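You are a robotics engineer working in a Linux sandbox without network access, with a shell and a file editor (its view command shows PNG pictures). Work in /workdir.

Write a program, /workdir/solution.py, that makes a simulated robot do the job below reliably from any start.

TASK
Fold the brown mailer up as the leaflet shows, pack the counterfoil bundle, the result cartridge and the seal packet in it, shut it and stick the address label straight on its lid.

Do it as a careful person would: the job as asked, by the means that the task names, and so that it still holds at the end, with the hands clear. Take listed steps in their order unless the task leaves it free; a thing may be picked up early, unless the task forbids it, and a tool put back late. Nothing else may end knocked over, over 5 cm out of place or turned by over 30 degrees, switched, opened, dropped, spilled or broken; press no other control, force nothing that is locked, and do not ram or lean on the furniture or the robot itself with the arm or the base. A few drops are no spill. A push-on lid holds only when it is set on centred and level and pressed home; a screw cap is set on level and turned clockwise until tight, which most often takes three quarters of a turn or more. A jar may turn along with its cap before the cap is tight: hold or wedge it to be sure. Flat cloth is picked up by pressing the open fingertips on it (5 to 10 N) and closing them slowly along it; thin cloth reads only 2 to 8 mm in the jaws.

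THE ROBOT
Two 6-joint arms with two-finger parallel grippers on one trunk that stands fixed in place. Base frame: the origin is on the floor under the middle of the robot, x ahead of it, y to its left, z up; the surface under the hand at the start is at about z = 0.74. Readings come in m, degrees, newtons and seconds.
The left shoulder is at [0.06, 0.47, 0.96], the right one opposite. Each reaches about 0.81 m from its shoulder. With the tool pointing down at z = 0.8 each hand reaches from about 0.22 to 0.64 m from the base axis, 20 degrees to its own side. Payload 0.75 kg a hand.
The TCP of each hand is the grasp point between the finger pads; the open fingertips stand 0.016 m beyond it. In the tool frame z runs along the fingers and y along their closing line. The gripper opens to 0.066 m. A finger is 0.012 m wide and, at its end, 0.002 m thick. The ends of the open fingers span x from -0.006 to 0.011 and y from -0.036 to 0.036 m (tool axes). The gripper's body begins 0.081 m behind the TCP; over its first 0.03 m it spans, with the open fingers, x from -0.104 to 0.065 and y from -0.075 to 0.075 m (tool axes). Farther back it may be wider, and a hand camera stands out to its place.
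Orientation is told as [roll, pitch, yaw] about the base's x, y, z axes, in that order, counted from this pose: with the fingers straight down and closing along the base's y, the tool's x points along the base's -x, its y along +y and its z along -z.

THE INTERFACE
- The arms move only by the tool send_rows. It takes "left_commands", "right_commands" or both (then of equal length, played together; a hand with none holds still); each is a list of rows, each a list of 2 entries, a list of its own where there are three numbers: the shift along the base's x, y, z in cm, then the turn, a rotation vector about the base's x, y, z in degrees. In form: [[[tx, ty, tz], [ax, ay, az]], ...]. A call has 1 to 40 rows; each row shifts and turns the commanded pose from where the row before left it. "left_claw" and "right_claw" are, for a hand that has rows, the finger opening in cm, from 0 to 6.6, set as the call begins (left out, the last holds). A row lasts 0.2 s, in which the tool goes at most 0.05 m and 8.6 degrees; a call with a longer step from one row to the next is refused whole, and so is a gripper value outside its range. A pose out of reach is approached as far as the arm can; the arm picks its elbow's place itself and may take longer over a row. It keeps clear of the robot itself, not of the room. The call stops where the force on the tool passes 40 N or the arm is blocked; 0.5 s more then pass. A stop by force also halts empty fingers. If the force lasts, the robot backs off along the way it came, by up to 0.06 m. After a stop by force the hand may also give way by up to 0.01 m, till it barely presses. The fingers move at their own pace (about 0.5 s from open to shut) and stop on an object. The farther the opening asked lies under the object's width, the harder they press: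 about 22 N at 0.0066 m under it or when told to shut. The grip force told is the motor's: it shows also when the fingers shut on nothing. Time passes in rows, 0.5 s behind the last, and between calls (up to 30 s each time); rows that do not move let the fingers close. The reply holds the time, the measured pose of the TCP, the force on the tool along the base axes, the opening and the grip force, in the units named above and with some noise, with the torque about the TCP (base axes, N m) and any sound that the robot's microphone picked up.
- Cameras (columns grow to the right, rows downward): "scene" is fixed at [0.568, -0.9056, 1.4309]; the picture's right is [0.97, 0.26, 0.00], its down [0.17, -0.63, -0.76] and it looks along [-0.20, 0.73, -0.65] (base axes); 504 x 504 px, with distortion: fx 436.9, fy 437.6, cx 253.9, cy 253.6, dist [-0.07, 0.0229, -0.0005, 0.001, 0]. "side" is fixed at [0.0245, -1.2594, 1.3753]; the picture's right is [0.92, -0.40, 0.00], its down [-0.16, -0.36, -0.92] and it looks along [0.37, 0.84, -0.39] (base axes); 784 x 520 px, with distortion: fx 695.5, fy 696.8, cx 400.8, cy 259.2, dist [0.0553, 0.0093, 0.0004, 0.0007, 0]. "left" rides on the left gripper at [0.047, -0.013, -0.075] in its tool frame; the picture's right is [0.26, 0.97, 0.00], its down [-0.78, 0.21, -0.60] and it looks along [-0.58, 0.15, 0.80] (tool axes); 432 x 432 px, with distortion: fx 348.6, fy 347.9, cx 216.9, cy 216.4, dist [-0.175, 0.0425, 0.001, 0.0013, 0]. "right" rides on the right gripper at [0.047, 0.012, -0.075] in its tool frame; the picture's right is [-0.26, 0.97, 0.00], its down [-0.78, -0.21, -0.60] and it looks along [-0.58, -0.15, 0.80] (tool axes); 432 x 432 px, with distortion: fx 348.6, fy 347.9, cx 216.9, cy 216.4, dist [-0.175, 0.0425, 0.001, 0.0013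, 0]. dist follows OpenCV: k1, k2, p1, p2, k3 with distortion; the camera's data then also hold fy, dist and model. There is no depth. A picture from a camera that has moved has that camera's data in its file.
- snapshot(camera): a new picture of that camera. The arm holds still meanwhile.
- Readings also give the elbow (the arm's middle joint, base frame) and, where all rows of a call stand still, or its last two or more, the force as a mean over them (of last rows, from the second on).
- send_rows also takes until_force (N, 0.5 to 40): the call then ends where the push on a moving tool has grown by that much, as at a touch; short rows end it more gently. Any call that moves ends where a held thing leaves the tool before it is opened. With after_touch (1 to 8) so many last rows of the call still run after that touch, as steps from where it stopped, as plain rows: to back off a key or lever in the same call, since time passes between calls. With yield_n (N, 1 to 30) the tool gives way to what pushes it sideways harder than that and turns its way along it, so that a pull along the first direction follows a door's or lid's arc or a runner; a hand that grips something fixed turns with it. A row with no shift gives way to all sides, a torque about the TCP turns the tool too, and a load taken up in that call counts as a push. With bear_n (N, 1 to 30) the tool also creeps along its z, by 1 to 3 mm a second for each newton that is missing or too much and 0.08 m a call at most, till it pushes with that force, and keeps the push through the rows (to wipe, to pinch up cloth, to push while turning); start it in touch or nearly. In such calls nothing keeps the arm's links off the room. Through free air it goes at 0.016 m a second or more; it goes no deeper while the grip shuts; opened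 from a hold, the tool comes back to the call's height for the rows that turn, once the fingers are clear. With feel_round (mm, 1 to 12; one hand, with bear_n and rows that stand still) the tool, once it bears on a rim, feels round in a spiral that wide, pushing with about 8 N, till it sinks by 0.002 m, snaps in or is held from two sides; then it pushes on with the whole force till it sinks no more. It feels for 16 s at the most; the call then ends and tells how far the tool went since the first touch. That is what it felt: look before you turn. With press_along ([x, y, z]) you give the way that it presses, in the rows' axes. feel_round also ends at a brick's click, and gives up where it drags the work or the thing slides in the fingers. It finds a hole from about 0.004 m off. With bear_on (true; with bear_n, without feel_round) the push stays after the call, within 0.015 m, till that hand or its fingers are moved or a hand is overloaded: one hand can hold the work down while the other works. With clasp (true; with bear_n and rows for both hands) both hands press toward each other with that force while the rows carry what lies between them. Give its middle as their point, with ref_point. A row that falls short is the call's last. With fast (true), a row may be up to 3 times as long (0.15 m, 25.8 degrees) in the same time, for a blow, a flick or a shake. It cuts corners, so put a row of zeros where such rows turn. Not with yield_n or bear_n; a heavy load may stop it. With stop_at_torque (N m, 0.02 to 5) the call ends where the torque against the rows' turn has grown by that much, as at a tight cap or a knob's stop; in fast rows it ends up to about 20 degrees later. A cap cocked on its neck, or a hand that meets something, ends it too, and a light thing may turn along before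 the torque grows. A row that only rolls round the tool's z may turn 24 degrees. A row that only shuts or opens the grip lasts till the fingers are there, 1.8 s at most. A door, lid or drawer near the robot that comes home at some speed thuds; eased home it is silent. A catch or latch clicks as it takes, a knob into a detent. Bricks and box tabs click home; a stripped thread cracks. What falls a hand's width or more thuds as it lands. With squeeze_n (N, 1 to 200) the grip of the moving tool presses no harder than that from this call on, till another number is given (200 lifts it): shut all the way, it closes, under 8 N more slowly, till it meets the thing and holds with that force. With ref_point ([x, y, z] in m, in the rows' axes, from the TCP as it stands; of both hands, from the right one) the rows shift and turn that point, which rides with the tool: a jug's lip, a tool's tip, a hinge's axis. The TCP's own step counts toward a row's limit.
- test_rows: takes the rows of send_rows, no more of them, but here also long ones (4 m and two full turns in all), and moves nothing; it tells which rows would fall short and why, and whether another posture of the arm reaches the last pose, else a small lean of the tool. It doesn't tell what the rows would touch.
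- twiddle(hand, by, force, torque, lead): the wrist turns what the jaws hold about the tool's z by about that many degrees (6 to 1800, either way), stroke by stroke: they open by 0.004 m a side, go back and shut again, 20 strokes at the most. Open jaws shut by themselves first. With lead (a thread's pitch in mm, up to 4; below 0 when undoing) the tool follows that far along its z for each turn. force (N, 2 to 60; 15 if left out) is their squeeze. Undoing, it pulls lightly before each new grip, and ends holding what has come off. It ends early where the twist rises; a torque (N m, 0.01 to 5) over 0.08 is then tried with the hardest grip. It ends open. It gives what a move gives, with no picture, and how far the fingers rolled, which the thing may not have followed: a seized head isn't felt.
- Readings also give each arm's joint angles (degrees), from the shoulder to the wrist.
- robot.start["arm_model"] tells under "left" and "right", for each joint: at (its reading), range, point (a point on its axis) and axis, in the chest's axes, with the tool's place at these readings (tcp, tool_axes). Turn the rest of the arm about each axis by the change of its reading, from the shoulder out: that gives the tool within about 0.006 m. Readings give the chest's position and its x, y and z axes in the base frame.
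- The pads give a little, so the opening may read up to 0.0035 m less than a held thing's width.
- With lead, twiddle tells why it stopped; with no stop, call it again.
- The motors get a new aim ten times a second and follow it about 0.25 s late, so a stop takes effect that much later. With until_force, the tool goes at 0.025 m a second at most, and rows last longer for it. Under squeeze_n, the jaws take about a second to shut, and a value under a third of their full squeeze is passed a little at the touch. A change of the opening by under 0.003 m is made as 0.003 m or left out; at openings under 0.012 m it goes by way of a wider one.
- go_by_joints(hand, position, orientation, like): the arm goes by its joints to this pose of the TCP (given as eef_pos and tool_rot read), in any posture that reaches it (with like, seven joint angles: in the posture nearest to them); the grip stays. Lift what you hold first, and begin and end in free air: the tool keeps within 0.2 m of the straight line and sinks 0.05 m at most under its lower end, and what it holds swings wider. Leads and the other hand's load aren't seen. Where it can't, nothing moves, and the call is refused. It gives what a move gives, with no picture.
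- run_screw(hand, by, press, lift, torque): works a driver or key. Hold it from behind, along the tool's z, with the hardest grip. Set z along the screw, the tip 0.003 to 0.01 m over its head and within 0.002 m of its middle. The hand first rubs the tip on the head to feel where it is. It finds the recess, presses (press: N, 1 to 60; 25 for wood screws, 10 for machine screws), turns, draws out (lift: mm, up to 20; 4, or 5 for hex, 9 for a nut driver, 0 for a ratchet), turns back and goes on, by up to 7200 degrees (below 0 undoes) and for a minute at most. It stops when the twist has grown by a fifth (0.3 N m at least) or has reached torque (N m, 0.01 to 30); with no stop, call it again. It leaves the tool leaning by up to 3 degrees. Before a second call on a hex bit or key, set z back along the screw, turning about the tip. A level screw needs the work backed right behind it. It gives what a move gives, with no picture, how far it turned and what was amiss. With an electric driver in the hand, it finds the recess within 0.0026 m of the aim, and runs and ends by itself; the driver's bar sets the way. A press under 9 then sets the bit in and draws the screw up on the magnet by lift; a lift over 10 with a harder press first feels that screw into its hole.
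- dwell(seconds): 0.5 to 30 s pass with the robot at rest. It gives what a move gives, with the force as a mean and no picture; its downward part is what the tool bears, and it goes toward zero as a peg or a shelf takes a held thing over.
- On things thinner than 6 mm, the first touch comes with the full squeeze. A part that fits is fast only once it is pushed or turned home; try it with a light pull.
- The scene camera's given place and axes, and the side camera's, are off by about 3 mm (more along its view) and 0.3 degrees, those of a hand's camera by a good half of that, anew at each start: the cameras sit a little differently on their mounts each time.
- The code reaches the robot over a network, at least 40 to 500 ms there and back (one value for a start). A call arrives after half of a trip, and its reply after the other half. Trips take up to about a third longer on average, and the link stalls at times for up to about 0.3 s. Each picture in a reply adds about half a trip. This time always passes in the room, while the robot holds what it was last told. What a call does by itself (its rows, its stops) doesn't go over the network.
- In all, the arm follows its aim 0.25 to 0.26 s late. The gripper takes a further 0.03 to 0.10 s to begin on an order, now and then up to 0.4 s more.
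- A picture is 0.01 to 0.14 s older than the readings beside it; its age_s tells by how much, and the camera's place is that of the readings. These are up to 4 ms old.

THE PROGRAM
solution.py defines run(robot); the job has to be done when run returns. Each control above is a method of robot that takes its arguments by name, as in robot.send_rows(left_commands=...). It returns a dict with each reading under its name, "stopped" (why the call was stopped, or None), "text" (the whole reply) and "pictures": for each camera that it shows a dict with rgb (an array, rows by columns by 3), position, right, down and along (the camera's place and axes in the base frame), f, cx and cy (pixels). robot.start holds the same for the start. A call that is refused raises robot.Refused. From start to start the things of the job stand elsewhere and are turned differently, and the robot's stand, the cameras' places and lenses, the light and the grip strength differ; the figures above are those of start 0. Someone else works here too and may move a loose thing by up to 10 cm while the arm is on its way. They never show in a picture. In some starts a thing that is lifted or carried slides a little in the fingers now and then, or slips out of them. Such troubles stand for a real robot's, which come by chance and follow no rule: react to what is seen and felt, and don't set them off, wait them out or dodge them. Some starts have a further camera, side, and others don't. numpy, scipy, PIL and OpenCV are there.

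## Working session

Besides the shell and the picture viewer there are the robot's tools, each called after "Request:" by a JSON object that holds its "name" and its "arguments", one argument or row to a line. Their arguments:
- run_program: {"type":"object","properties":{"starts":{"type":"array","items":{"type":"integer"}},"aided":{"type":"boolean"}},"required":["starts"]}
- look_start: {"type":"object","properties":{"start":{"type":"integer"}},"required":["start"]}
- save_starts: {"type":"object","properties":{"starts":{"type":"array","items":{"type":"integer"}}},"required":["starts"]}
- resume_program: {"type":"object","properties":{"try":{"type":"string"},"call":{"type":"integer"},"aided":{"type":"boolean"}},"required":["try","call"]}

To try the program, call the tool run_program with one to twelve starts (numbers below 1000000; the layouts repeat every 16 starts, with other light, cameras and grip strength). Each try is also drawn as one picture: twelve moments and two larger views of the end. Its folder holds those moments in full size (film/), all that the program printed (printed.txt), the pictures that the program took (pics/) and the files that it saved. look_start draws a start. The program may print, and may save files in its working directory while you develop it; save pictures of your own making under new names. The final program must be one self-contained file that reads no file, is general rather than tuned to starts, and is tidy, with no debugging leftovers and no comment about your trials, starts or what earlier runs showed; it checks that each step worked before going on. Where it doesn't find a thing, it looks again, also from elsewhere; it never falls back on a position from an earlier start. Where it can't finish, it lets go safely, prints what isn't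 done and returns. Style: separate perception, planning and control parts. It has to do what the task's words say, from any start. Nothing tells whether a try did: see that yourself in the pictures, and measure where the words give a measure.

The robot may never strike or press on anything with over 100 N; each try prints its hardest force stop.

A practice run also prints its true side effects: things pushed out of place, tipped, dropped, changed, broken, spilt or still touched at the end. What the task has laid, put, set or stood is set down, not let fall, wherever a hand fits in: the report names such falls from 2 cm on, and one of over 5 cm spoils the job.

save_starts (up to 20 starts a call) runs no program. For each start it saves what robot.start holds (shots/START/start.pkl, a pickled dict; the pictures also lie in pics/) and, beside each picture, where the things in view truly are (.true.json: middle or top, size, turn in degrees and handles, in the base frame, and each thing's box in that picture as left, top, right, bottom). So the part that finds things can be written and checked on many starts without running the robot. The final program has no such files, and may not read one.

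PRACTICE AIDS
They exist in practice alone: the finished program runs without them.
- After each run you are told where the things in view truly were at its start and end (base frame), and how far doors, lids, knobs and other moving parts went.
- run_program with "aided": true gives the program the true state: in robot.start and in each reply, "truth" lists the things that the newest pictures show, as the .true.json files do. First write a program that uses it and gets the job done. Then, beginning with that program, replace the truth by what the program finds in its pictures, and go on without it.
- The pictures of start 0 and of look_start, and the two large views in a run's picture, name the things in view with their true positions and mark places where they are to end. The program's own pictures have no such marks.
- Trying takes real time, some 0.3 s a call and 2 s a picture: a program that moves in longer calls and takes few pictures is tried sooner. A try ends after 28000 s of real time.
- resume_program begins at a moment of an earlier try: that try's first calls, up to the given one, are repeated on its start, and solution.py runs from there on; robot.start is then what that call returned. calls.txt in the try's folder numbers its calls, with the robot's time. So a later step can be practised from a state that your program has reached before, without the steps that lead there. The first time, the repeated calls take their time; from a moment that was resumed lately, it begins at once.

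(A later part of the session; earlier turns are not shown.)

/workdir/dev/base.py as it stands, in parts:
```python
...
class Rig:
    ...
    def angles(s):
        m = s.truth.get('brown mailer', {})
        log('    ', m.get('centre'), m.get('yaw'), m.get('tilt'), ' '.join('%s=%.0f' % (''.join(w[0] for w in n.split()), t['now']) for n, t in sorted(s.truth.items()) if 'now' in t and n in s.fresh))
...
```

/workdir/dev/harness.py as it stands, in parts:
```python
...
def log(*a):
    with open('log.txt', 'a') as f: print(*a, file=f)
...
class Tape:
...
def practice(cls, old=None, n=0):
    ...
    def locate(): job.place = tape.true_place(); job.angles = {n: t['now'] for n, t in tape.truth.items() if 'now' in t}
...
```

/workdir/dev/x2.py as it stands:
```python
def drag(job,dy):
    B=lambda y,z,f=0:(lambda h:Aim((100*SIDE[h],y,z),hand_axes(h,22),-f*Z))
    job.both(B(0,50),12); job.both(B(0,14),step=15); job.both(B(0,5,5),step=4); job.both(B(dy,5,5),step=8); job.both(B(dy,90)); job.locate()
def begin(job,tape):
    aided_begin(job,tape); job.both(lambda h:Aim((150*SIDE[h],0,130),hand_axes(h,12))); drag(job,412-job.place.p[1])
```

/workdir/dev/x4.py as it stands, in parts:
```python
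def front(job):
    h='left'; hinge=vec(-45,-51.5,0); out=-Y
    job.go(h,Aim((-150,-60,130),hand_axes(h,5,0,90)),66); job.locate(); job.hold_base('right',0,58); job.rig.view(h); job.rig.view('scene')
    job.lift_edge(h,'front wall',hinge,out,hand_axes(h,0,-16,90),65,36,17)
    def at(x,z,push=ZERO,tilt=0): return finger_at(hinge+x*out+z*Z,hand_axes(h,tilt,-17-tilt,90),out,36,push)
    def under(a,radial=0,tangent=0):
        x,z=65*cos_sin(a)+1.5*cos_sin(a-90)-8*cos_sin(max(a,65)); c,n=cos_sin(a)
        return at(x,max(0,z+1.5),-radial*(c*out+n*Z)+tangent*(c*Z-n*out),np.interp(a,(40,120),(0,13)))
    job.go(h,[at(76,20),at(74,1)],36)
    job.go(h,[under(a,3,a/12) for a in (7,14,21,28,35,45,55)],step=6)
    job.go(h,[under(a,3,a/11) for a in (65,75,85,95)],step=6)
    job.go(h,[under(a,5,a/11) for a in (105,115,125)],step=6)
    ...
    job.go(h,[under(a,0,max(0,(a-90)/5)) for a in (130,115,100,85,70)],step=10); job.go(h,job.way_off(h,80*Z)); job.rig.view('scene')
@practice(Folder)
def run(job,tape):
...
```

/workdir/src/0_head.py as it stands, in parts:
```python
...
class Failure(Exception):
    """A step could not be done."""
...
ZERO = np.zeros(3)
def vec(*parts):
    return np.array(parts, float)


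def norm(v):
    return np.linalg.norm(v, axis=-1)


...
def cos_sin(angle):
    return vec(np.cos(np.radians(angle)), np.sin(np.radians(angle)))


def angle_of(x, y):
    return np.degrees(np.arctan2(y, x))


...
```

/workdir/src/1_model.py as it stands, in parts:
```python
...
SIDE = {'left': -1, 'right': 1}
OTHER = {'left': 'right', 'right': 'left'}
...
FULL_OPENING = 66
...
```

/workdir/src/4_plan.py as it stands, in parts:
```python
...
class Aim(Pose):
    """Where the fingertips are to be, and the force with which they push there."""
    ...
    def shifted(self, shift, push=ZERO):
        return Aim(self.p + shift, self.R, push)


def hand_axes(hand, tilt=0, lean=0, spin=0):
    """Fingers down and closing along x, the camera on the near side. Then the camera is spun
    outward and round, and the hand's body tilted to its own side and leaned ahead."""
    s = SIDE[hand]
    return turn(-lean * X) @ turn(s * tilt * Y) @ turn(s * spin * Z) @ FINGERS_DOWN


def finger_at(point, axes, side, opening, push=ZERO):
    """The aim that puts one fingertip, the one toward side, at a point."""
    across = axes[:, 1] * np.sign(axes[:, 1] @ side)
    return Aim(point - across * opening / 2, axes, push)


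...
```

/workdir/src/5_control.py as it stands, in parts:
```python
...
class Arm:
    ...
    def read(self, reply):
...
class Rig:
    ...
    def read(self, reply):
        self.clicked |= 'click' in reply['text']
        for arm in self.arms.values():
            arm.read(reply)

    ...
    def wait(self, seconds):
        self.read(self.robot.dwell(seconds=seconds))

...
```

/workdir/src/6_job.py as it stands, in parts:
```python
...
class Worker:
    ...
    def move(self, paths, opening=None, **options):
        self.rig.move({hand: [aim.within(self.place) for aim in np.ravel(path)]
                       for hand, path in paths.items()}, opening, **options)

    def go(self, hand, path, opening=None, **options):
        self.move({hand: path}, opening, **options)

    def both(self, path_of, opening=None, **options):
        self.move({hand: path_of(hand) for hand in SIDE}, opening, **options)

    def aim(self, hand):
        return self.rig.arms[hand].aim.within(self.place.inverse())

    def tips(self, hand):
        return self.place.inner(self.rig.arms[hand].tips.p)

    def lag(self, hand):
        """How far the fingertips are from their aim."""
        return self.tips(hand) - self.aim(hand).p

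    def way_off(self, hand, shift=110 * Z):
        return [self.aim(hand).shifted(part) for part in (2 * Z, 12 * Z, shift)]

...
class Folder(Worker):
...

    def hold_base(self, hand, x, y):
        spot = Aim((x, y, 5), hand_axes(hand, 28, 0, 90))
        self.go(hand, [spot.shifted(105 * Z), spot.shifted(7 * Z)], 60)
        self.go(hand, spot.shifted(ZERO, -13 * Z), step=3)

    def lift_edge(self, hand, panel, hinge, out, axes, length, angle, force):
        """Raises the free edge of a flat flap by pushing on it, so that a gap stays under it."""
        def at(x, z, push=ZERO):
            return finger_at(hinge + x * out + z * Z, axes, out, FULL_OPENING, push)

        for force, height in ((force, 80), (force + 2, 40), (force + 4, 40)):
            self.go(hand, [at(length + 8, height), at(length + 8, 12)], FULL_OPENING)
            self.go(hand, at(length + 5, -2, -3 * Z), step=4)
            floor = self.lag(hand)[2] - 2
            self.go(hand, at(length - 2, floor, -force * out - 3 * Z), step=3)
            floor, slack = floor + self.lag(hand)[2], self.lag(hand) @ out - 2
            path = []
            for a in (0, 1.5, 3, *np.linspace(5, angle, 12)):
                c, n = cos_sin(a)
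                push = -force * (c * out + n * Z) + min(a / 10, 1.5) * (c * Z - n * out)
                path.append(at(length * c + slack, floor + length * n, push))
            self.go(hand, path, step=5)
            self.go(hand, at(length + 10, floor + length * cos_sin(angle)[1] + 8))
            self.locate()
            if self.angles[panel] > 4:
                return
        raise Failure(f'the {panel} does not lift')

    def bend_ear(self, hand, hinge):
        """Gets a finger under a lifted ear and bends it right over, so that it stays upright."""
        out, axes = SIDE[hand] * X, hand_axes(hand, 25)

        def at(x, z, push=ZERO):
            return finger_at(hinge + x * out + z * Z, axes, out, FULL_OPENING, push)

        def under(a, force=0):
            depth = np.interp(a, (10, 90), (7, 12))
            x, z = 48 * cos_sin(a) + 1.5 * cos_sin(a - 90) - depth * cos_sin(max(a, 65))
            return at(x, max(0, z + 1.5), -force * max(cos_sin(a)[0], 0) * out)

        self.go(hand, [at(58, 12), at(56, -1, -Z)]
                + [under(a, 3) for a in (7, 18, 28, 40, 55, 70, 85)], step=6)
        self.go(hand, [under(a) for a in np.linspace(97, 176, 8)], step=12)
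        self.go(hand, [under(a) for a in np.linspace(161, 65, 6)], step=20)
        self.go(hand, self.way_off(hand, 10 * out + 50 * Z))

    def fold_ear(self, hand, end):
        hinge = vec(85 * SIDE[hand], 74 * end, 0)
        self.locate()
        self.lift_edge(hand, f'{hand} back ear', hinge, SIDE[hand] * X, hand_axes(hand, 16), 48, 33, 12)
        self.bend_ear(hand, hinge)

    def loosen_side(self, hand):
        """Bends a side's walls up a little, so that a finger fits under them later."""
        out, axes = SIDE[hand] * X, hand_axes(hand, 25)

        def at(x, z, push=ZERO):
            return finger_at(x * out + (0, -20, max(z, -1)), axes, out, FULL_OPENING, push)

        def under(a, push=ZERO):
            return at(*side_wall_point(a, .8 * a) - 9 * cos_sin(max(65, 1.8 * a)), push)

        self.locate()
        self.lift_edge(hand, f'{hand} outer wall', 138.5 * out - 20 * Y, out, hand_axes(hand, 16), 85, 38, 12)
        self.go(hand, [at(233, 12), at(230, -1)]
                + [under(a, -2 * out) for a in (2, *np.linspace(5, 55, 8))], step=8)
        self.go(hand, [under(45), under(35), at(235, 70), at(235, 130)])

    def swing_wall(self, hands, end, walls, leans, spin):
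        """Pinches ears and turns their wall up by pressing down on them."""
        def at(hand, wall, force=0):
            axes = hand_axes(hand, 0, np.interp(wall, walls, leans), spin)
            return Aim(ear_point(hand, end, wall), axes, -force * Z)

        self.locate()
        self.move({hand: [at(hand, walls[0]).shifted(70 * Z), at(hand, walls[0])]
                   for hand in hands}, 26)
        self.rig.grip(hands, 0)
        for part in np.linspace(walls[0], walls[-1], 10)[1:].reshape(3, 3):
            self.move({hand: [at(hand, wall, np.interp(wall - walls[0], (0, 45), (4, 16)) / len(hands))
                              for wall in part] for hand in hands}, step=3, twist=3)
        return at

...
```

```bash
cd /workdir && python3 - <<'EOF'
s=open('src/6_job.py').read()
a=s.index("    def lift_edge"); b=s.index("    def bend_ear")
s=s[:a]+'''    def lift_edge(self, hand, panel, hinge, out, axes, length, angle, force):
        """Raises the free edge of a flat flap by pushing on it, so that a gap stays under it."""
        def at(x, z, push=ZERO):
            return finger_at(hinge + x * out + z * Z, axes, out, FULL_OPENING, push)

        holder = self.aim(OTHER[hand])
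        for force, height in ((force, 80), (force + 2, 40), (force + 4, 40)):
            braced = holder.shifted(ZERO, holder.push + (force - 12) * (out - .5 * Z))
            self.go(hand, [at(length + 8, height), at(length + 8, 12)], FULL_OPENING)
            self.go(hand, at(length + 5, -2, -3 * Z), step=4)
            floor = self.lag(hand)[2] - 2
            self.move({hand: at(length - 2, floor, -force * out - 3 * Z), OTHER[hand]: braced},
                      step=3)
            floor, slack = floor + self.lag(hand)[2], self.lag(hand) @ out - 2
            path = []
            for a in (0, 1.5, 3, *np.linspace(5, angle, 12)):
                c, n = cos_sin(a)
                push = -force * (c * out + n * Z) + min(a / 10, 1.5) * (c * Z - n * out)
                path.append(at(length * c + slack, floor + length * n, push))
            for k in range(0, 15, 3):
                self.go(hand, path[k:k + 3], step=5)
            self.move({hand: at(length + 10, floor + length * cos_sin(angle)[1] + 8),
                       OTHER[hand]: holder})
            self.locate()
            holder = self.aim(OTHER[hand])
            if self.angles[panel] > 2.5:
                return
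        raise Failure(f'the {panel} does not lift')

'''+s[b:]
open('src/6_job.py','w').write(s)
EOF
sed -i 's/65,36,17)/65,30,22)/; s/@practice(Folder)/@practice(Folder,"046_start3",35)/' dev/x4.py; ./build x2 x4
```

```text
(no output)
```

Request:
{"name": "resume_program", "arguments": {
  "try": "046_start3",
  "call": 35,
  "aided": true
}}

```text
start 3: the program ran to its end; ended at 105 s after 33 calls; force stops 1, the hardest at 52 N; side effects: returns box front is still touched; returns box right front ear is still touched; picture: runs/047_start3/film.png
truly, at the start (base frame, m): brown mailer middle [0.337, -0.001, 0.741], turned -89.0 degrees; counterfoil bundle middle [0.413, 0.277, 0.748], turned 15.0 degrees; brown mailer inside top [0.341, -0.001, 0.743], turned -89.0 degrees; result cartridge middle [0.472, 0.382, 0.748], turned -10.0 degrees; seal packet middle [0.528, 0.241, 0.748], turned 38.0 degrees; address label middle [0.43, -0.353, 0.815], turned -99.0 degrees; brown mailer left inner wall middle [0.334, 0.191, 0.741], turned to -0.0 degrees (shut 90.0, open 0.0); brown mailer right front ear middle [0.255, -0.11, 0.741], turned to -0.0 degrees (shut 90.0, open 0.0); brown mailer front wall middle [0.253, -0.002, 0.741], turned to -0.0 degrees (shut 90.0, open 0.0); brown mailer right outer wall middle [0.338, -0.122, 0.741], turned to -0.0 degrees (shut 90.0, open 0.0); brown mailer left wall top middle [0.335, 0.156, 0.741], turned to -0.0 degrees (shut 90.0, open 0.0); brown mailer right wall top middle [0.338, -0.158, 0.741], turned to -0.0 degrees (shut 90.0, open 0.0); brown mailer right inner wall middle [0.339, -0.193, 0.741], turned to -0.0 degrees (shut 90.0, open 0.0); brown mailer right back ear middle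 [0.42, -0.108, 0.741], turned to 0.0 degrees (shut 90.0, open 0.0); brown mailer left outer wall middle [0.335, 0.12, 0.741], turned to -0.0 degrees (shut 90.0, open 0.0); brown mailer left back ear middle [0.418, 0.107, 0.741], turned to 0.0 degrees (shut 90.0, open 0.0)
truly, at the end (base frame, m): brown mailer middle [0.422, -0.004, 0.741], turned -93.0 degrees; counterfoil bundle middle [0.413, 0.277, 0.748], turned 15.0 degrees; brown mailer inside top [0.426, -0.004, 0.743], turned -93.0 degrees; result cartridge middle [0.472, 0.382, 0.748], turned -10.0 degrees; seal packet middle [0.528, 0.241, 0.748], turned 38.0 degrees; address label middle [0.43, -0.353, 0.815], turned -99.0 degrees; brown mailer right front ear middle [0.388, -0.095, 0.772], turned to -70.1 degrees (shut 90.0, open 0.0); brown mailer left front ear middle [0.398, 0.09, 0.772], turned to -70.4 degrees (shut 90.0, open 0.0); brown mailer front wall middle [0.401, -0.003, 0.752], turned to 160.0 degrees (shut 90.0, open 0.0); brown mailer right outer wall middle [0.416, -0.124, 0.742], turned to 0.2 degrees (shut 90.0, open 0.0); brown mailer left outer wall middle [0.429, 0.117, 0.742], turned to 0.0 degrees (shut 90.0, open 0.0); brown mailer right wall top middle [0.415, -0.16, 0.742], turned to 0.1 degrees (shut 90.0, open 0.0); brown mailer right back ear middle [0.499, -0.115, 0.742], turned to 0.1 degrees (shut 90.0, open 0.0); brown mailer left wall top middle [0.43, 0.153, 0.742], turned to 0.1 degrees (shut 90.0, open 0.0); brown mailer left back ear middle [0.51, 0.1, 0.742], turned to 0.1 degrees (shut 90.0, open 0.0); brown mailer back wall middle [0.507, -0.008, 0.742], turned to 0.0 degrees (shut 90.0, open 0.0)
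truly, parts that move: brown mailer left inner wall turns from 90 (shut) to 0 (open) degrees: -0 at the start, -0 to -0 on the way, 0 at the end; brown mailer right front ear turns from 90 (shut) to 0 (open) degrees: -0 at the start, -70.1 to -0 on the way, -70.1 at the end; brown mailer front wall turns from 90 (shut) to 0 (open) degrees: -0 at the start, -0 to 160.1 on the way, 160 at the end; brown mailer right outer wall turns from 90 (shut) to 0 (open) degrees: -0 at the start, -0 to 0.2 on the way, 0.2 at the end; brown mailer left wall top turns from 90 (shut) to 0 (open) degrees: -0 at the start, -0 to 0.1 on the way, 0.1 at the end; brown mailer right wall top turns from 90 (shut) to 0 (open) degrees: -0 at the start, -0 to 0.1 on the way, 0.1 at the end; brown mailer right inner wall turns from 90 (shut) to 0 (open) degrees: -0 at the start, -0 to -0 on the way, 0 at the end; brown mailer right back ear turns from 90 (shut) to 0 (open) degrees: 0 at the start, 0 to 0.1 on the way, 0.1 at the end
```

```bash
cd /workdir && ./lg | cut -c1-170; ls runs | tail -1
```

```text
36 lift_edge |L -47,-93,21 e-2,-1,0 F0,1,1 w66 | box=3,403,1
37 lift_edge |L -47,-92,9 e-2,-2,2 F-13,-8,14 w66 | 
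38 lift_edge |L -45,-83,9 e0,0,1 F-9,-17,3 w66 |R 1,55,5 e1,-3,0 F2,1,24 w60 | 
39 lift_edge |L -45,-83,11 e0,0,-2 F-1,-12,-6 w66 | fw=2
40 lift_edge |L -45,-83,17 e0,0,-3 F-1,-13,-5 w66 | fw=7 box=3,404,1
41 lift_edge |L -45,-82,23 e0,-1,-5 F-1,-12,-6 w66 | fw=12
42 lift_edge |L -45,-81,28 e0,-3,-7 F1,-10,-5 w66 | fw=16
43 lift_edge |L -66,-41,38 e-20,34,-4 F0,0,-4 w66 | fw=2
44 lift_edge |L -48,-94,50 e-3,1,0 F6,3,-3 w66 |R 1,55,5 e1,-2,0 F9,-9,22 w60 | 
45 lift_edge |L -46,-93,20 e-1,-1,-1 F1,1,2 w66 | 
46 lift_edge |L -45,-92,9 e0,-2,2 F-8,-4,14 w66 | 
47 lift_edge |L -46,-82,9 e-1,0,1 F-11,-19,5 w66 |R 1,55,5 e1,-2,0 F1,5,27 w60 | 
48 lift_edge |L -46,-82,14 e-1,1,1 F-3,-15,-4 w66 | fw=6
49 lift_edge |L -46,-82,19 e-1,0,-1 F-2,-13,-3 w66 | fw=11 box=3,405,1
50 lift_edge |L -46,-81,24 e-1,0,-4 F-1,-13,-4 w66 | fw=15
51 lift_edge |L -46,-80,28 e-1,-2,-7 F0,-12,-4 w66 | fw=18
52 lift_edge |L -46,-78,34 e-1,-3,-8 F1,-10,-4 w66 | fw=24
53 lift_edge |L -46,-95,50 e-1,0,0 F7,2,-4 w66 |R 2,55,5 e2,-1,0 F6,-5,22 w60 | fw=7
54 front |L -44,-108,7 e1,0,1 F0,-1,2 w36 | 
55 front |L -44,-72,52 e1,-2,-1 F7,-1,-4 w37 | fw=52
56 front |L -44,-34,66 e0,-1,-1 F9,-1,-2 w37 | fw=92 box=3,405,0
57 front |L -51,-9,48 e-6,-4,-10 F0,-3,6 w36 | fw=127
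58 front |L -53,-7,42 e-8,-4,-15 F-2,-3,7 w36 | fw=134
59 front |R 66,68,77 e2,1,2 F-5,6,-3 w60 | fw=135
61 front |L -54,-6,38 e-9,-2,-15 F-4,-6,11 w35 | fw=139 lfe=-4 rfe=-4 box=3,410,-1
wall 144.96862104741038
62 front |R 60,-11,43 e-2,-2,3 F5,-6,7 w4 | fw=141 lfe=-7 rfe=-7
63 front |R 60,-9,39 e-3,-1,2 F4,-7,12 w4 | fw=144 lfe=-13 rfe=-13 box=2,411,-1
wall 145 141 14
64 front |L -55,-7,32 e-8,-4,-12 F-6,-7,11 w36 |R 66,-20,32 e6,-1,-8 F-2,1,1 w5 | fw=145 lfe=-17 rfe=-17 box=6,421,-3
wall 154 145 18
65 front |L -55,-5,30 e-7,-6,-7 F-12,-13,23 w35 |R 66,-17,27 e6,-1,-10 F5,-7,16 w4 | fw=149 lfe=-27 rfe=-27
wall 158 151 22
66 front |L -55,-3,26 e-7,-6,-8 F-11,-11,26 w35 |R 66,-14,22 e6,-2,-10 F5,-5,18 w4 | fw=157 lfe=-47 rfe=-47
wall 163 157 22
67 front |L -56,-2,24 e-7,-5,-4 F-2,-2,4 w35 |R 64,-14,21 e5,-3,-6 F2,-1,8 w4 | fw=160 lfe=-71 rfe=-70 box=7,423,-3
   !! ['stopped in row 3 (left hand): the force on the tool passed its limit at 52 N (the readings are from after the ']
^^^^^^^^^^^^^^^^^^^^^^^^^^^^^^^^^^^^^^^^^^^^^^^^^^
  File "solution.py", line 658, in move
    raise Stopped(reply['stopped'] or 'a move fell short')
<run_path>.Stopped: stopped in row 3 (left hand): the force on the tool passed its limit at 52 N (the readings are from after the stop); the commanded pose is now the mea

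047_start3
```

```bash
cd /workdir
python3 - <<'EOF'
s=open('src/6_job.py').read()
a=s.index("    def hold_base"); b=s.index("    def bend_ear")
s=s[:a]+'''    def hold_base(self, hand, x, y, opening=44):
        """Pins the base to the bench with one hand, the other standing by."""
        other = OTHER[hand]
        self.go(other, [self.aim(other).shifted(2 * Z), self.above(other),
                        Aim((170 * SIDE[other], 0, 135), hand_axes(other, 10, 0, 45))])
        self.locate()
        spot = Aim((x * SIDE[hand], y, 5), hand_axes(hand, 28, 0, 90))
        self.go(hand, [spot.shifted(115 * Z), spot.shifted(7 * Z)], opening)
        self.go(hand, spot.shifted(ZERO, -13 * Z), step=3)

    def lift_edge(self, hand, panel, hinge, out, axes, length, tries):
        """Raises the free edge of a flat flap by pushing on it, so that a gap stays under it."""
        def at(x, z, push=ZERO):
            return finger_at(hinge + x * out + z * Z, axes, out, FULL_OPENING, push)

        self.go(hand, at(length + 8, 100), FULL_OPENING)
        for force, angle in tries:
            holder = self.aim(OTHER[hand])
            braced = holder.shifted(ZERO, holder.push + (force - 12) * (out - .5 * Z))
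            self.go(hand, at(length + 8, 12))
            self.go(hand, at(length + 5, -2, -3 * Z), step=4)
            floor = self.lag(hand)[2] - 2
            self.move({hand: at(length - 2, floor, -force * out - 3 * Z), OTHER[hand]: braced},
                      step=3)
            floor, slack = floor + self.lag(hand)[2], self.lag(hand) @ out - 2
            path = []
            for a in (0, 1.5, 3, *np.linspace(5, angle, 12)):
                c, n = cos_sin(a)
                push = -force * (c * out + n * Z) + min(a / 10, 1.5) * (c * Z - n * out)
                path.append(at(length * c + slack, floor + length * n, push))
            self.go(hand, path, step=5)
            self.move({hand: at(length + 10, floor + length * cos_sin(angle)[1] + 8),
                       OTHER[hand]: holder})
            self.locate()
            if self.angles[panel] > 4:
                return
        raise Failure(f'the {panel} does not lift')

    def raise_front(self):
        """Gets a finger of the left hand under the front wall and bends it well past upright."""
        hinge = vec(-45, -51.5, 0)

        def at(x, z, push=ZERO, tilt=0):
            return finger_at(hinge - x * Y + z * Z, hand_axes('left', tilt, -17 - tilt, 90), -Y, 36, push)

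        def under(a, along, across):
            c, n = cos_sin(a)
            x, z = 65 * cos_sin(a) + 1.5 * cos_sin(a - 90) - 8 * cos_sin(max(a, 65))
            return at(x, max(0, z + 1.5), along * (c * Y - n * Z) + across * (c * Z + n * Y),
                      np.interp(a, (40, 120), (0, 13)))

        self.hold_base('right', 0, 58, 60)
        self.lift_edge('left', 'front wall', hinge, -Y, hand_axes('left', 0, -16, 90), 65,
                       ((22, 24), (23, 32), (24, 32), (25, 32)))
        self.go('left', [at(76, 20), at(74, 1)], 36)
        self.go('left', [under(a, 3, a / 12) for a in (7, 14, 21, 28, *range(35, 100, 10))]
                + [under(a, 5, a / 11) for a in (105, 115, 125)] + [under(128, 10, 13)], step=6)
        self.go('right', self.way_off('right', vec(65, 10, 70)))

    def press_front(self):
        """Presses the front wall down on the base with both hands, so that it stays upright."""
        def wall(hand):
            y, z = (self.finger(hand, -Y) - (0, -51.5, 1.5))[1:]
            return angle_of(-y, z) + 2

        def bearing(hand, force):
            slant = np.interp(wall(hand), (135, 160), (.2, 0))
            return Aim(self.tips(hand), self.aim(hand).R, force * vec(0, slant, -1))

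        def on_wall(a, gap):
            x, z = 57 * cos_sin(a) + (3 + gap) * cos_sin(a - 90)
            return Aim((48, -51.5 - x, z + 1.5), hand_axes('right', 28, 10, 90))

        self.go('left', bearing('left', 18))
        self.locate()
        self.go('right', [on_wall(wall('left'), gap) for gap in (20, 2)], 4)
        for force in (14, 18, 20, 20, 21, 21, 22, 22):
            self.both(lambda hand: bearing(hand, force + (hand == 'left') * (22 - force) / 2), rest=2)
            log(wall('left'), wall('right'))
        self.rig.wait(15)
        self.go('right', self.way_off('right', vec(0, 10, 40)) + [self.aim('right').shifted(vec(60, 30, 110))])
        axes = self.aim('left').R
        self.go('left', [finger_at(vec(-45, -51.5 - 57 * cos_sin(a)[0], 3 + 57 * cos_sin(a)[1]), axes, -Y, 36,
                                   -max(0, a - 110) / 3 * Z) for a in (140, 125, 110, 95, 80, 65)], step=10)
        self.go('left', self.above('left'))

    def fold_front_ear(self, hand):
        """Sweeps an ear of the upright front wall round and squeezes it onto the wall."""
        s, axes = SIDE[hand], hand_axes(hand, 8, 0, 90)

        def at(x, y, opening=FULL_OPENING):
            return finger_at(vec(s * (85 + x), y - 51.5, 16), axes, Y, opening)

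        self.locate()
        self.go(hand, [at(33, -62).shifted(90 * Z), at(33, -62)], FULL_OPENING)
        for x, y in ((36, -20), (32, 8), (22, 26), (5, 33), (-12, 33)):
            self.go(hand, at(x, y), step=8)
        self.go(hand, at(-24, 26, 40), 40, step=8)
        self.go(hand, at(-30, 16, 24), 24, step=8)
        self.go(hand, at(-32, 8, 10), 0, rest=3)
        self.go(hand, at(-32, 20, 30), 30)
        self.go(hand, self.above(hand), step=15)

'''+s[b:]
s=s.replace("hand_axes(hand, 16), 48, 33, 12)","hand_axes(hand, 16), 48,\n                       ((12, 33), (14, 33), (16, 33)))")
s=s.replace("hand_axes(hand, 16), 85, 38, 12)","hand_axes(hand, 16), 85,\n                       ((12, 38), (14, 38), (16, 38)))")
s=s.replace('''    def fold_ear(self, hand, end):
        hinge = vec(85 * SIDE[hand], 74 * end, 0)''','''    def fold_back_ear(self, hand):
        hinge = vec(85 * SIDE[hand], 74, 0)''')
s=s.replace('''    def way_off(''','''    def finger(self, hand, side):
        """Where one fingertip is, the one toward side."""
        across = self.aim(hand).R[:, 1]
        return self.tips(hand) + across * np.sign(across @ side) * self.rig.arms[hand].opening / 2

    def above(self, hand, height=125):
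        aim = self.aim(hand)
        return aim.shifted(max(0, height - aim.p[2]) * Z)

    def way_off(''')
s=s[:s.index("    def swing_wall")]
open('src/6_job.py','w').write(s)
EOF
cat > dev/x4.py <<'EOF'
def flat(job,tape):
    V=job.rig.view
    begin(job,tape); job.raise_front(); job.press_front(); V('scene')
    job.hold_base('right',40,8); V('left'); job.fold_back_ear('left')
    job.hold_base('left',40,8); V('right'); job.fold_back_ear('right'); V('scene'); job.fold_front_ear('right'); V('right'); job.loosen_side('right')
    job.hold_base('right',40,25,40); V('left'); job.fold_front_ear('left'); V('left'); job.loosen_side('left'); V('scene')
EOF
cat > dev/x5.py <<'EOF'
@practice(Folder)
def run(job,tape):
    flat(job,tape)
EOF
sed -i 's/412-job/408-job/' dev/x2.py; ./build x2 x4 x5 && python3 dev/mock.py
```

```text
near platform 39 left 20
near platform 86 right 20
hands near 92 9 motor dummy
hands near 93 7 motor dummy
hands near 94 9 motor dummy
hands near 95 7 motor dummy
hands near 96 7 motor dummy
near platform 110 left 17
mock ok 131 calls 260 s
```

```bash
cd /workdir && sed -i 's/hand_axes(hand, 8, 0, 90)/hand_axes(hand, 11, 0, 90)/' src/6_job.py && ./build x2 x4 x5
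```

```text
(no output)
```

Request:
{"name": "run_program", "arguments": {
  "starts": [3],
  "aided": true
}}

```text
start 3: the program ran to its end; ended at 226 s after 120 calls; force stops 0; side effects: returns box is still touched; picture: runs/048_start3/film.png
truly, at the start (base frame, m): brown mailer middle [0.337, -0.001, 0.741], turned -89.0 degrees; counterfoil bundle middle [0.413, 0.277, 0.748], turned 15.0 degrees; brown mailer inside top [0.341, -0.001, 0.743], turned -89.0 degrees; result cartridge middle [0.472, 0.382, 0.748], turned -10.0 degrees; seal packet middle [0.528, 0.241, 0.748], turned 38.0 degrees; address label middle [0.43, -0.353, 0.815], turned -99.0 degrees; brown mailer left inner wall middle [0.334, 0.191, 0.741], turned to -0.0 degrees (shut 90.0, open 0.0); brown mailer right front ear middle [0.255, -0.11, 0.741], turned to -0.0 degrees (shut 90.0, open 0.0); brown mailer front wall middle [0.253, -0.002, 0.741], turned to -0.0 degrees (shut 90.0, open 0.0); brown mailer right outer wall middle [0.338, -0.122, 0.741], turned to -0.0 degrees (shut 90.0, open 0.0); brown mailer left wall top middle [0.335, 0.156, 0.741], turned to -0.0 degrees (shut 90.0, open 0.0); brown mailer right wall top middle [0.338, -0.158, 0.741], turned to -0.0 degrees (shut 90.0, open 0.0); brown mailer right inner wall middle [0.339, -0.193, 0.741], turned to -0.0 degrees (shut 90.0, open 0.0); brown mailer right back ear middle [0.42, -0.108, 0.741], turned to 0.0 degrees (shut 90.0, open 0.0); brown mailer left outer wall middle [0.335, 0.12, 0.741], turned to -0.0 degrees (shut 90.0, open 0.0); brown mailer left back ear middle [0.418, 0.107, 0.741], turned to 0.0 degrees (shut 90.0, open 0.0)
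truly, at the end (base frame, m): brown mailer middle [0.459, 0.014, 0.741], turned -78.0 degrees; counterfoil bundle middle [0.413, 0.277, 0.748], turned 15.0 degrees; brown mailer inside top [0.463, 0.015, 0.743], turned -78.0 degrees; result cartridge middle [0.472, 0.382, 0.748], turned -10.0 degrees; seal packet middle [0.528, 0.241, 0.748], turned 38.0 degrees; address label middle [0.43, -0.353, 0.815], turned -99.0 degrees; brown mailer right inner wall middle [0.497, -0.171, 0.756], turned to 2.4 degrees (shut 90.0, open 0.0); brown mailer left outer wall middle [0.435, 0.133, 0.742], turned to 0.3 degrees (shut 90.0, open 0.0); brown mailer front wall middle [0.401, 0.002, 0.773], turned to 75.5 degrees (shut 90.0, open 0.0); brown mailer left back ear middle [0.523, 0.115, 0.764], turned to 88.7 degrees (shut 90.0, open 0.0); brown mailer left front ear middle [0.371, 0.104, 0.769], turned to -24.9 degrees (shut 90.0, open 0.0); brown mailer back wall middle [0.542, 0.031, 0.741], turned to 0.0 degrees (shut 90.0, open 0.0); brown mailer right wall top middle [0.491, -0.139, 0.743], turned to 20.6 degrees (shut 90.0, open 0.0); brown mailer left wall top middle [0.428, 0.168, 0.742], turned to 0.1 degrees (shut 90.0, open 0.0); brown mailer right front ear middle [0.427, -0.102, 0.773], turned to 10.7 degrees (shut 90.0, open 0.0); brown mailer right outer wall middle [0.484, -0.104, 0.742], turned to 0.0 degrees (shut 90.0, open 0.0)
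truly, parts that move: brown mailer left inner wall turns from 90 (shut) to 0 (open) degrees: -0 at the start, -0 to -0 on the way, 0 at the end; brown mailer right front ear turns from 90 (shut) to 0 (open) degrees: -0 at the start, -47.8 to 33.4 on the way, 10.7 at the end; brown mailer front wall turns from 90 (shut) to 0 (open) degrees: -0 at the start, -0 to 153.5 on the way, 75.5 at the end; brown mailer right outer wall turns from 90 (shut) to 0 (open) degrees: -0 at the start, -4.5 to 5.4 on the way, 0 at the end; brown mailer left wall top turns from 90 (shut) to 0 (open) degrees: -0 at the start, -0 to 0.1 on the way, 0.1 at the end; brown mailer right wall top turns from 90 (shut) to 0 (open) degrees: -0 at the start, -0 to 48.2 on the way, 20.6 at the end; brown mailer right inner wall turns from 90 (shut) to 0 (open) degrees: -0 at the start, -0 to 15.7 on the way, 2.4 at the end; brown mailer right back ear turns from 90 (shut) to 0 (open) degrees: 0 at the start, 0 to 172 on the way, 88.8 at the end
```

```bash
cd /workdir && ./lg | tail -n +18 | cut -c1-170 | grep -v 'lift_edge.*| $'; ls runs | tail -1
```

```text
38 lift_edge |L -45,-81,29 e0,-2,-7 F1,-11,-6 w66 | fw=16 box=3,400,1
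39 lift_edge |L -46,-97,43 e-1,-2,-1 F6,2,-4 w66 |R 1,55,5 e1,-2,0 F6,-5,22 w60 | fw=0
43 lift_edge |L -46,-79,34 e-1,-5,-10 F1,-12,-5 w66 | fw=21 box=3,401,1
44 lift_edge |L -46,-97,52 e-1,-1,0 F7,4,-4 w66 |R 2,55,5 e2,-1,0 F5,-3,24 w60 | fw=4
45 raise_fro |L -46,-109,8 e-1,-1,2 F-3,-1,2 w36 | 
46 raise_fro |L -52,-8,41 e-7,-5,-15 F0,-2,6 w36 | fw=133 box=3,402,1
47 raise_fro |R 66,67,76 e1,2,1 F-5,7,-3 w60 | fw=134
48 press_fro |L -56,-13,31 e-3,-5,-9 F5,0,16 w35 | fw=138 lfe=-3 rfe=-3
49 press_fro |R 48,-14,43 e0,-2,0 F5,-7,3 w4 | fw=139 lfe=-6 rfe=-6
50 press_fro |L -55,-12,30 e0,1,-1 F4,2,22 w36 |R 54,-18,36 e5,-4,-7 F-3,3,2 w4 | fw=142 lfe=-11 rfe=-11 box=2,402,1
142.93308982371937 134.89232536980307
51 press_fro |L -55,-12,29 e0,1,-1 F1,-1,22 w36 |R 59,-23,28 e5,-5,-8 F-4,1,4 w4 | fw=145 lfe=-17 rfe=-17
144.9458051547665 137.4244758139695
52 press_fro |L -55,-11,28 e0,1,-1 F1,0,22 w36 |R 62,-26,25 e3,-4,-3 F-5,2,10 w4 | fw=146 lfe=-21 rfe=-21
146.66591344581343 136.768087345468
53 press_fro |L -55,-11,28 e0,0,0 F1,0,22 w36 |R 64,-29,22 e2,-3,-2 F-5,2,9 w4 | fw=147 lfe=-24 rfe=-24
147.3459875897115 135.80871817852216
54 press_fro |L -55,-11,28 e0,0,0 F0,0,22 w36 |R 66,-31,21 e2,-2,-2 F-6,2,11 w4 | fw=148 lfe=-26 rfe=-26
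148.03021699478026 135.41859914618053
55 press_fro |L -55,-10,27 e0,0,0 F-1,-2,24 w36 |R 67,-32,19 e1,-1,-1 F-6,2,11 w4 | fw=149 lfe=-28 rfe=-28
149.072323117141 135.6773335586373
56 press_fro |L -55,-10,27 e0,0,0 F0,-2,23 w36 |R 68,-34,18 e1,-1,-1 F-5,2,12 w4 | fw=150 lfe=-31 rfe=-31
149.48880936209 135.39053012365846
57 press_fro |L -55,-10,27 e0,0,0 F1,-1,24 w36 |R 68,-34,17 e0,-1,-1 F-7,3,13 w4 | fw=151 lfe=-34 rfe=-34
150.06769976221184 135.52543472574868
58 press_fro | fw=153 lfe=-45 rfe=-44 box=3,402,1
59 press_fro |R 130,-4,128 e2,0,0 F-3,5,-2 w4 | fw=154 lfe=-48 rfe=-48 box=2,402,1
60 press_fro |L -43,-83,63 e0,0,-1 F6,3,-4 w36 | fw=92 lfe=-25 rfe=-25 box=6,422,-3
61 press_fro |L -43,-85,124 e-1,-2,-1 F1,0,-4 w36 | 
63 hold_base |L -172,-32,135 e-1,0,0 F-4,-5,0 w36 | 
64 hold_base |R 40,5,10 e0,-3,-2 F-1,1,2 w44 | 
65 hold_base |R 41,4,5 e1,-4,0 F6,-5,22 w44 | 
71 lift_edge |L -94,74,35 e-1,1,-1 F-2,5,-3 w66 | lbe=31 box=6,423,-3
72 lift_edge |L -111,72,45 e0,-1,0 F3,4,-3 w66 |R 41,4,5 e1,-3,0 F5,-5,20 w44 | lbe=10
73 bend_ear |L -66,77,50 e-6,3,-2 F-7,-9,2 w66 | lbe=74
74 bend_ear |L -23,78,23 e-4,4,3 F-10,-11,8 w66 | lbe=172
75 bend_ear |L -74,73,49 e-1,-1,0 F6,9,-4 w66 | lbe=89
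76 bend_ear |L -84,73,98 e-2,-1,-1 F6,9,-2 w66 | 
77 hold_base |R 171,1,137 e1,1,2 F-4,5,-2 w44 | 
78 hold_base |L -41,6,13 e-1,-2,1 F1,0,1 w44 | 
79 hold_base |L -43,5,6 e-3,-3,1 F-7,-6,22 w43 | 
85 lift_edge |R 93,75,38 e-1,2,2 F4,0,-1 w66 | rbe=36 box=6,424,-3
86 lift_edge |L -43,4,6 e-3,-3,1 F-7,-6,22 w43 |R 110,73,45 e-1,0,1 F-5,7,-3 w66 | rbe=13
87 bend_ear |R 65,76,50 e5,2,-2 F6,-6,1 w66 | rbe=78
88 bend_ear |R 22,78,22 e3,4,3 F8,-7,7 w66 | rbe=172
89 bend_ear |R 73,74,49 e1,0,0 F-5,7,-3 w66 | rbe=89
90 bend_ear |R 83,75,99 e1,1,0 F-6,7,-2 w66 | 
92 fold_fron |R 119,-149,16 e1,-2,0 F-1,-1,2 w66 | 
93 fold_fron |R 121,-106,16 e0,-2,0 F3,-3,3 w66 | fw=95 rfe=-10
94 fold_fron |R 114,-90,15 e0,-6,-1 F10,-10,7 w64 | rfe=32 box=6,427,-1
95 fold_fron |R 108,-88,17 e6,-1,1 F13,-12,11 w64 | fw=98 row=-2 rwt=2 box=2,439,4
96 fold_fron |R 100,-87,17 e16,5,1 F20,-17,15 w64 | fw=100 row=-4 box=-3,448,8
97 fold_fron |R 96,-86,18 e28,12,2 F24,-18,17 w65 | box=-7,454,10
98 fold_fron |R 91,-81,18 e33,15,2 F25,-18,17 w38 | box=-10,459,11
99 fold_fron |R 89,-77,18 e38,19,2 F25,-16,16 w23 | fw=99
100 fold_fron |R 91,-70,17 e39,25,1 F24,-11,12 w0 | fw=97 row=-1 box=-11,457,10
101 fold_fron |R 85,-82,18 e34,18,2 F19,-14,16 w29 | fw=99 row=-3 box=-14,462,12
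102 fold_fron |R 51,-98,125 e1,0,0 F-1,1,-4 w30 | fw=92 rfe=10 box=-13,461,12
104 lift_edge |R 203,-18,108 e3,-1,-1 F1,-6,0 w66 | box=-13,461,11
105 lift_edge |R 202,-17,21 e2,0,0 F0,1,2 w66 | row=0
108 lift_edge |R 165,-24,59 e-9,-7,-3 F1,3,-3 w66 | fw=88 riw=16 row=3 rwt=34
109 lift_edge |L -45,5,6 e-19,28,1 F-9,2,23 w43 |R 203,-18,71 e1,-1,0 F-3,7,-3 w66 | fw=84 riw=1 row=0 rwt=11
112 lift_edge |L -45,5,6 e-19,28,1 F-13,0,25 w43 |R 184,-24,10 e-5,-4,1 F6,-4,4 w66 | box=-12,461,11
113 lift_edge |R 150,-31,55 e-16,-11,-7 F1,1,-5 w66 | fw=77 riw=14 row=5 rwt=41
114 lift_edge |L -45,5,6 e-19,28,1 F-11,1,22 w43 |R 202,-20,71 e1,0,0 F-1,7,-3 w66 | riw=2 row=0 rwt=16
116 lift_edge |R 199,-20,10 e3,-1,2 F5,-9,14 w66 | box=-12,460,11
117 lift_edge |L -45,5,5 e-18,28,0 F-12,1,22 w44 |R 177,-24,10 e-13,-5,1 F7,-6,5 w66 | riw=4 rwt=18
118 lift_edge |R 141,-36,53 e-17,-13,-10 F2,0,-6 w66 | fw=76 riw=14 row=5 rwt=48 box=-11,461,12
119 lift_edge |L -45,6,6 e-17,27,1 F-7,3,20 w44 |R 201,-22,72 e0,0,1 F-2,7,-2 w66 | riw=2 row=0 rwt=21 box=-11,460,12
^^^^^^^^^^^^^^^^^^^^^^^^^^^^^^^^^^^^^^^^^^^^^^^^^^^^^^^^^^^^^^^^^^^^^^^^^^^^^^^
                   ((12, 38), (14, 38), (16, 38)))
                   ^^^^^^^^^^^^^^^^^^^^^^^^^^^^^^^
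  File "solution.py", line 773, in lift_edge
    raise Failure(f'the {panel} does not lift')
<run_path>.Failure: the right outer wall does not lift

048_start3
```

```bash
cd /workdir
python3 - <<'EOF'
s=open('src/6_job.py').read()
a=s.index("    def press_front"); b=s.index("    def bend_ear")
s=s[:a]+'''    def press_front(self):
        """Keeps the front wall pressed toward the base till its crease has set upright."""
        hinge = vec(-51.5, 1.5)
        for force in (16, 20, 22, 23, 23):
            self.go('left', Aim(self.tips('left'), self.aim('left').R, force * vec(0, .2, -1)), rest=2)
        self.rig.wait(30)
        finger = self.finger('left', -Y)
        radius, path = norm(finger[1:] - hinge), []
        for a in (135, 125, 115, 105, 95, 85, 65):
            push = np.interp(a, (85, 105, 135), (0, 10, 15)) * vec(0, .25, -1)
            path.append(finger_at(vec(finger[0], *(hinge + radius * cos_sin(180 - a))),
                                  self.aim('left').R, -Y, 36, push))
        self.go('left', path, step=10)
        self.go('left', self.above('left'))

    def fold_front_ear(self, hand):
        """Sweeps an ear of the upright front wall round and squeezes it onto the wall."""
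        s = SIDE[hand]

        def near(x, y, opening):
            return finger_at(vec(s * (85 + x), y - 51.5, 16), hand_axes(hand, 6, -10, 90), -Y, opening)

        def far(x, y, opening=FULL_OPENING):
            return finger_at(vec(s * (85 + x), y - 51.5, 28), hand_axes(hand, 16, 0, 90), Y, opening)

        self.locate()
        self.go(hand, [near(44, -38, 60).shifted(90 * Z), near(44, -38, 60)], 60)
        self.go(hand, [near(44, 0, 60), near(40, 18, 60)], step=8)
        self.go(hand, [near(30, 32, 20), near(15, 40, 20)], 20, step=8)
        self.go(hand, [near(64, 30, 20), far(62, 5, 20)], step=15)
        self.go(hand, far(42, 5), FULL_OPENING)
        self.go(hand, [far(35, 16), far(22, 25), far(7, 30), far(-5, 34)], step=8)
        self.go(hand, far(-16, 29, 36), 36, step=8)
        self.go(hand, far(-24, 19, 23), 23, step=8)
        self.go(hand, far(-28, 7, 9), 0, rest=3)
        self.go(hand, far(-28, 20, 30), 30)
        self.go(hand, self.above(hand), step=15)

'''+s[b:]
s=s.replace("self.go('right', self.way_off('right', vec(65, 10, 70)))","self.go('right', self.way_off('right', vec(110, 0, 110)))")
open('src/6_job.py','w').write(s)
EOF
sed -i 's/@practice(Folder)/@practice(Folder,"048_start3",46)/' dev/x5.py; ./build x2 x4 x5; python3 dev/mock.py
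```

```text
near platform 39 left 20
hands near 82 1 dummy dummy
hands near 83 2 dummy dummy
hands near 86 8 dummy dummy
hands near 87 4 dummy dummy
hands near 88 10 dummy motor
hands near 89 8 dummy motor
hands near 90 8 dummy dummy
hands near 106 4 dummy dummy
hands near 107 8 dummy dummy
mock ok 125 calls 269 s
```

Request:
{"name": "resume_program", "arguments": {
  "try": "048_start3",
  "call": 46,
  "aided": true
}}

```text
start 3: the program ran to its end; ended at 243 s after 68 calls; force stops 0; side effects: returns box is still touched; picture: runs/049_start3/film.png
truly, at the start (base frame, m): brown mailer middle [0.337, -0.001, 0.741], turned -89.0 degrees; counterfoil bundle middle [0.413, 0.277, 0.748], turned 15.0 degrees; brown mailer inside top [0.341, -0.001, 0.743], turned -89.0 degrees; result cartridge middle [0.472, 0.382, 0.748], turned -10.0 degrees; seal packet middle [0.528, 0.241, 0.748], turned 38.0 degrees; address label middle [0.43, -0.353, 0.815], turned -99.0 degrees; brown mailer left inner wall middle [0.334, 0.191, 0.741], turned to -0.0 degrees (shut 90.0, open 0.0); brown mailer right front ear middle [0.255, -0.11, 0.741], turned to -0.0 degrees (shut 90.0, open 0.0); brown mailer front wall middle [0.253, -0.002, 0.741], turned to -0.0 degrees (shut 90.0, open 0.0); brown mailer right outer wall middle [0.338, -0.122, 0.741], turned to -0.0 degrees (shut 90.0, open 0.0); brown mailer left wall top middle [0.335, 0.156, 0.741], turned to -0.0 degrees (shut 90.0, open 0.0); brown mailer right wall top middle [0.338, -0.158, 0.741], turned to -0.0 degrees (shut 90.0, open 0.0); brown mailer right inner wall middle [0.339, -0.193, 0.741], turned to -0.0 degrees (shut 90.0, open 0.0); brown mailer right back ear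 middle [0.42, -0.108, 0.741], turned to 0.0 degrees (shut 90.0, open 0.0); brown mailer left outer wall middle [0.335, 0.12, 0.741], turned to -0.0 degrees (shut 90.0, open 0.0); brown mailer left back ear middle [0.418, 0.107, 0.741], turned to 0.0 degrees (shut 90.0, open 0.0)
truly, at the end (base frame, m): brown mailer middle [0.407, 0.008, 0.741], turned -89.0 degrees; counterfoil bundle middle [0.413, 0.277, 0.748], turned 15.0 degrees; brown mailer inside top [0.411, 0.008, 0.743], turned -89.0 degrees; result cartridge middle [0.472, 0.382, 0.748], turned -10.0 degrees; seal packet middle [0.528, 0.241, 0.748], turned 38.0 degrees; address label middle [0.43, -0.353, 0.815], turned -99.0 degrees; brown mailer front wall middle [0.352, 0.007, 0.773], turned to 82.9 degrees (shut 90.0, open 0.0); brown mailer right inner wall middle [0.412, -0.182, 0.754], turned to 2.9 degrees (shut 90.0, open 0.0); brown mailer left outer wall middle [0.404, 0.129, 0.742], turned to 0.1 degrees (shut 90.0, open 0.0); brown mailer left back ear middle [0.487, 0.096, 0.764], turned to 88.7 degrees (shut 90.0, open 0.0); brown mailer left front ear middle [0.349, 0.114, 0.772], turned to -1.1 degrees (shut 90.0, open 0.0); brown mailer back wall middle [0.491, 0.01, 0.741], turned to 0.0 degrees (shut 90.0, open 0.0); brown mailer right wall top middle [0.411, -0.148, 0.745], turned to 9.8 degrees (shut 90.0, open 0.0); brown mailer left wall top middle [0.403, 0.165, 0.742], turned to 0.1 degrees (shut 90.0, open 0.0); brown mailer right outer wall middle [0.41, -0.113, 0.743], turned to 2.4 degrees (shut 90.0, open 0.0); brown mailer right front ear middle [0.376, -0.077, 0.775], turned to 90.5 degrees (shut 90.0, open 0.0)
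truly, parts that move: brown mailer left inner wall turns from 90 (shut) to 0 (open) degrees: -0 at the start, -0 to -0 on the way, -0 at the end; brown mailer right front ear turns from 90 (shut) to 0 (open) degrees: -0 at the start, -10.3 to 172 on the way, 90.5 at the end; brown mailer front wall turns from 90 (shut) to 0 (open) degrees: -0 at the start, -0 to 141.4 on the way, 82.9 at the end; brown mailer right outer wall turns from 90 (shut) to 0 (open) degrees: -0 at the start, -0 to 18 on the way, 2.4 at the end; brown mailer left wall top turns from 90 (shut) to 0 (open) degrees: -0 at the start, -0 to 0.1 on the way, 0.1 at the end; brown mailer right wall top turns from 90 (shut) to 0 (open) degrees: -0 at the start, -0 to 29.7 on the way, 9.8 at the end; brown mailer right inner wall turns from 90 (shut) to 0 (open) degrees: -0 at the start, -0.1 to 16.7 on the way, 2.9 at the end; brown mailer right back ear turns from 90 (shut) to 0 (open) degrees: 0 at the start, 0 to 172 on the way, 89.6 at the end
```

```bash
cd /workdir && ./lg | cut -c1-170 | grep -v '| $' | grep -v bend_ear; ls runs | tail -1
```

```text
46 raise_fro |L -52,-8,41 e-7,-5,-15 F0,-2,6 w36 | fw=133 box=3,402,1
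47 raise_fro |R 113,58,114 e3,3,-1 F-4,5,-3 w60 | fw=134
48 press_fro |L -56,-14,31 e-3,-6,-9 F4,0,13 w35 | fw=138 lfe=-4 rfe=-4
49 press_fro |L -56,-13,31 e0,1,0 F7,4,23 w35 | fw=140 lfe=-7 rfe=-7
50 press_fro |L -56,-13,31 e0,0,0 F6,2,21 w35 | fw=141 lfe=-9 rfe=-9
53 press_fro | box=2,402,1
54 press_fro |L -50,-51,38 e-1,0,-1 F5,4,-4 w36 | fw=84 lfe=-1 rfe=-1 box=-5,403,1
64 lift_edge |L -100,74,10 e-1,1,0 F-15,-9,6 w66 |R 43,5,5 e3,-2,0 F6,-6,25 w44 | box=-5,404,1
65 lift_edge |L -95,72,35 e-1,2,-1 F-4,1,-2 w66 | lbe=31 box=-5,405,0
66 lift_edge |L -112,70,45 e1,0,1 F5,7,-4 w66 |R 43,5,5 e3,-2,0 F6,-4,22 w44 | lbe=10
79 lift_edge |R 95,73,35 e1,2,-2 F5,0,-2 w66 | rbe=30 box=-5,406,1
80 lift_edge |L -43,6,5 e-3,-1,0 F-6,-5,21 w44 |R 112,70,45 e0,-1,1 F-6,8,-3 w66 | rbe=9
87 fold_fron |R 123,-8,20 e-2,-4,-2 F5,-6,3 w60 | fw=87 rfe=27
88 fold_fron |R 107,1,17 e7,3,-1 F8,-5,4 w20 | fw=91 rfe=87
89 fold_fron |R 147,-57,29 e0,-1,1 F-4,4,-4 w20 | fw=84 rfe=42
91 fold_fron |R 83,-50,27 e3,1,-1 F5,-4,0 w66 | fw=88 rfe=106
92 fold_fron |R 72,-39,26 e3,1,-2 F6,-4,2 w36 | fw=83 rfe=122
93 fold_fron |R 65,-43,26 e4,1,-2 F5,-3,1 w23 | fw=87 rfe=144
94 fold_fron |R 62,-47,26 e5,3,-2 F6,-4,7 w7 | fw=95 rfe=172 box=-5,407,1
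95 fold_fron |R 58,-46,27 e1,1,-1 F5,-4,1 w30 | fw=82 rfe=146
96 fold_fron |R 60,-46,125 e3,2,0 F0,1,-3 w30 | fw=83 rfe=90
102 lift_edge |R 170,-20,61 e-2,0,-1 F3,2,-2 w66 | riw=17 rwt=30
103 lift_edge |L -43,6,5 e-3,0,0 F-6,-4,22 w44 |R 201,-21,70 e-1,-1,0 F-3,5,-2 w66 | riw=1 rwt=8
107 lift_edge |R 160,-28,59 e-8,-7,-3 F1,1,-4 w66 | riw=11 row=15 rwt=23 box=-5,408,1
108 lift_edge |L -42,6,6 e-2,0,1 F-6,-3,21 w44 |R 203,-22,70 e1,-1,0 F-3,4,-3 w66 | riw=3 row=0 rwt=10
111 lift_edge |L -42,6,5 e-3,1,0 F-8,-5,26 w44 |R 182,-21,11 e-8,-1,2 F8,-5,3 w66 | rwt=12
112 lift_edge |R 154,-29,60 e-10,-9,-3 F1,1,-4 w66 | riw=11 row=18 rwt=23
113 lift_edge |L -42,6,6 e-2,1,1 F-7,-4,20 w44 |R 203,-21,71 e1,-1,0 F-3,4,-3 w66 | riw=3 row=2 rwt=10
^^^^^^^^^^^^^^^^^^^^^^^^^^^^^^^^^^^^^^^^^^^^^^^^^^^^^^^^^^^^^^^^^^^^^^^^^^^^^^^
                   ((12, 38), (14, 38), (16, 38)))
                   ^^^^^^^^^^^^^^^^^^^^^^^^^^^^^^^
  File "solution.py", line 773, in lift_edge
    raise Failure(f'the {panel} does not lift')
<run_path>.Failure: the right outer wall does not lift

049_start3
```

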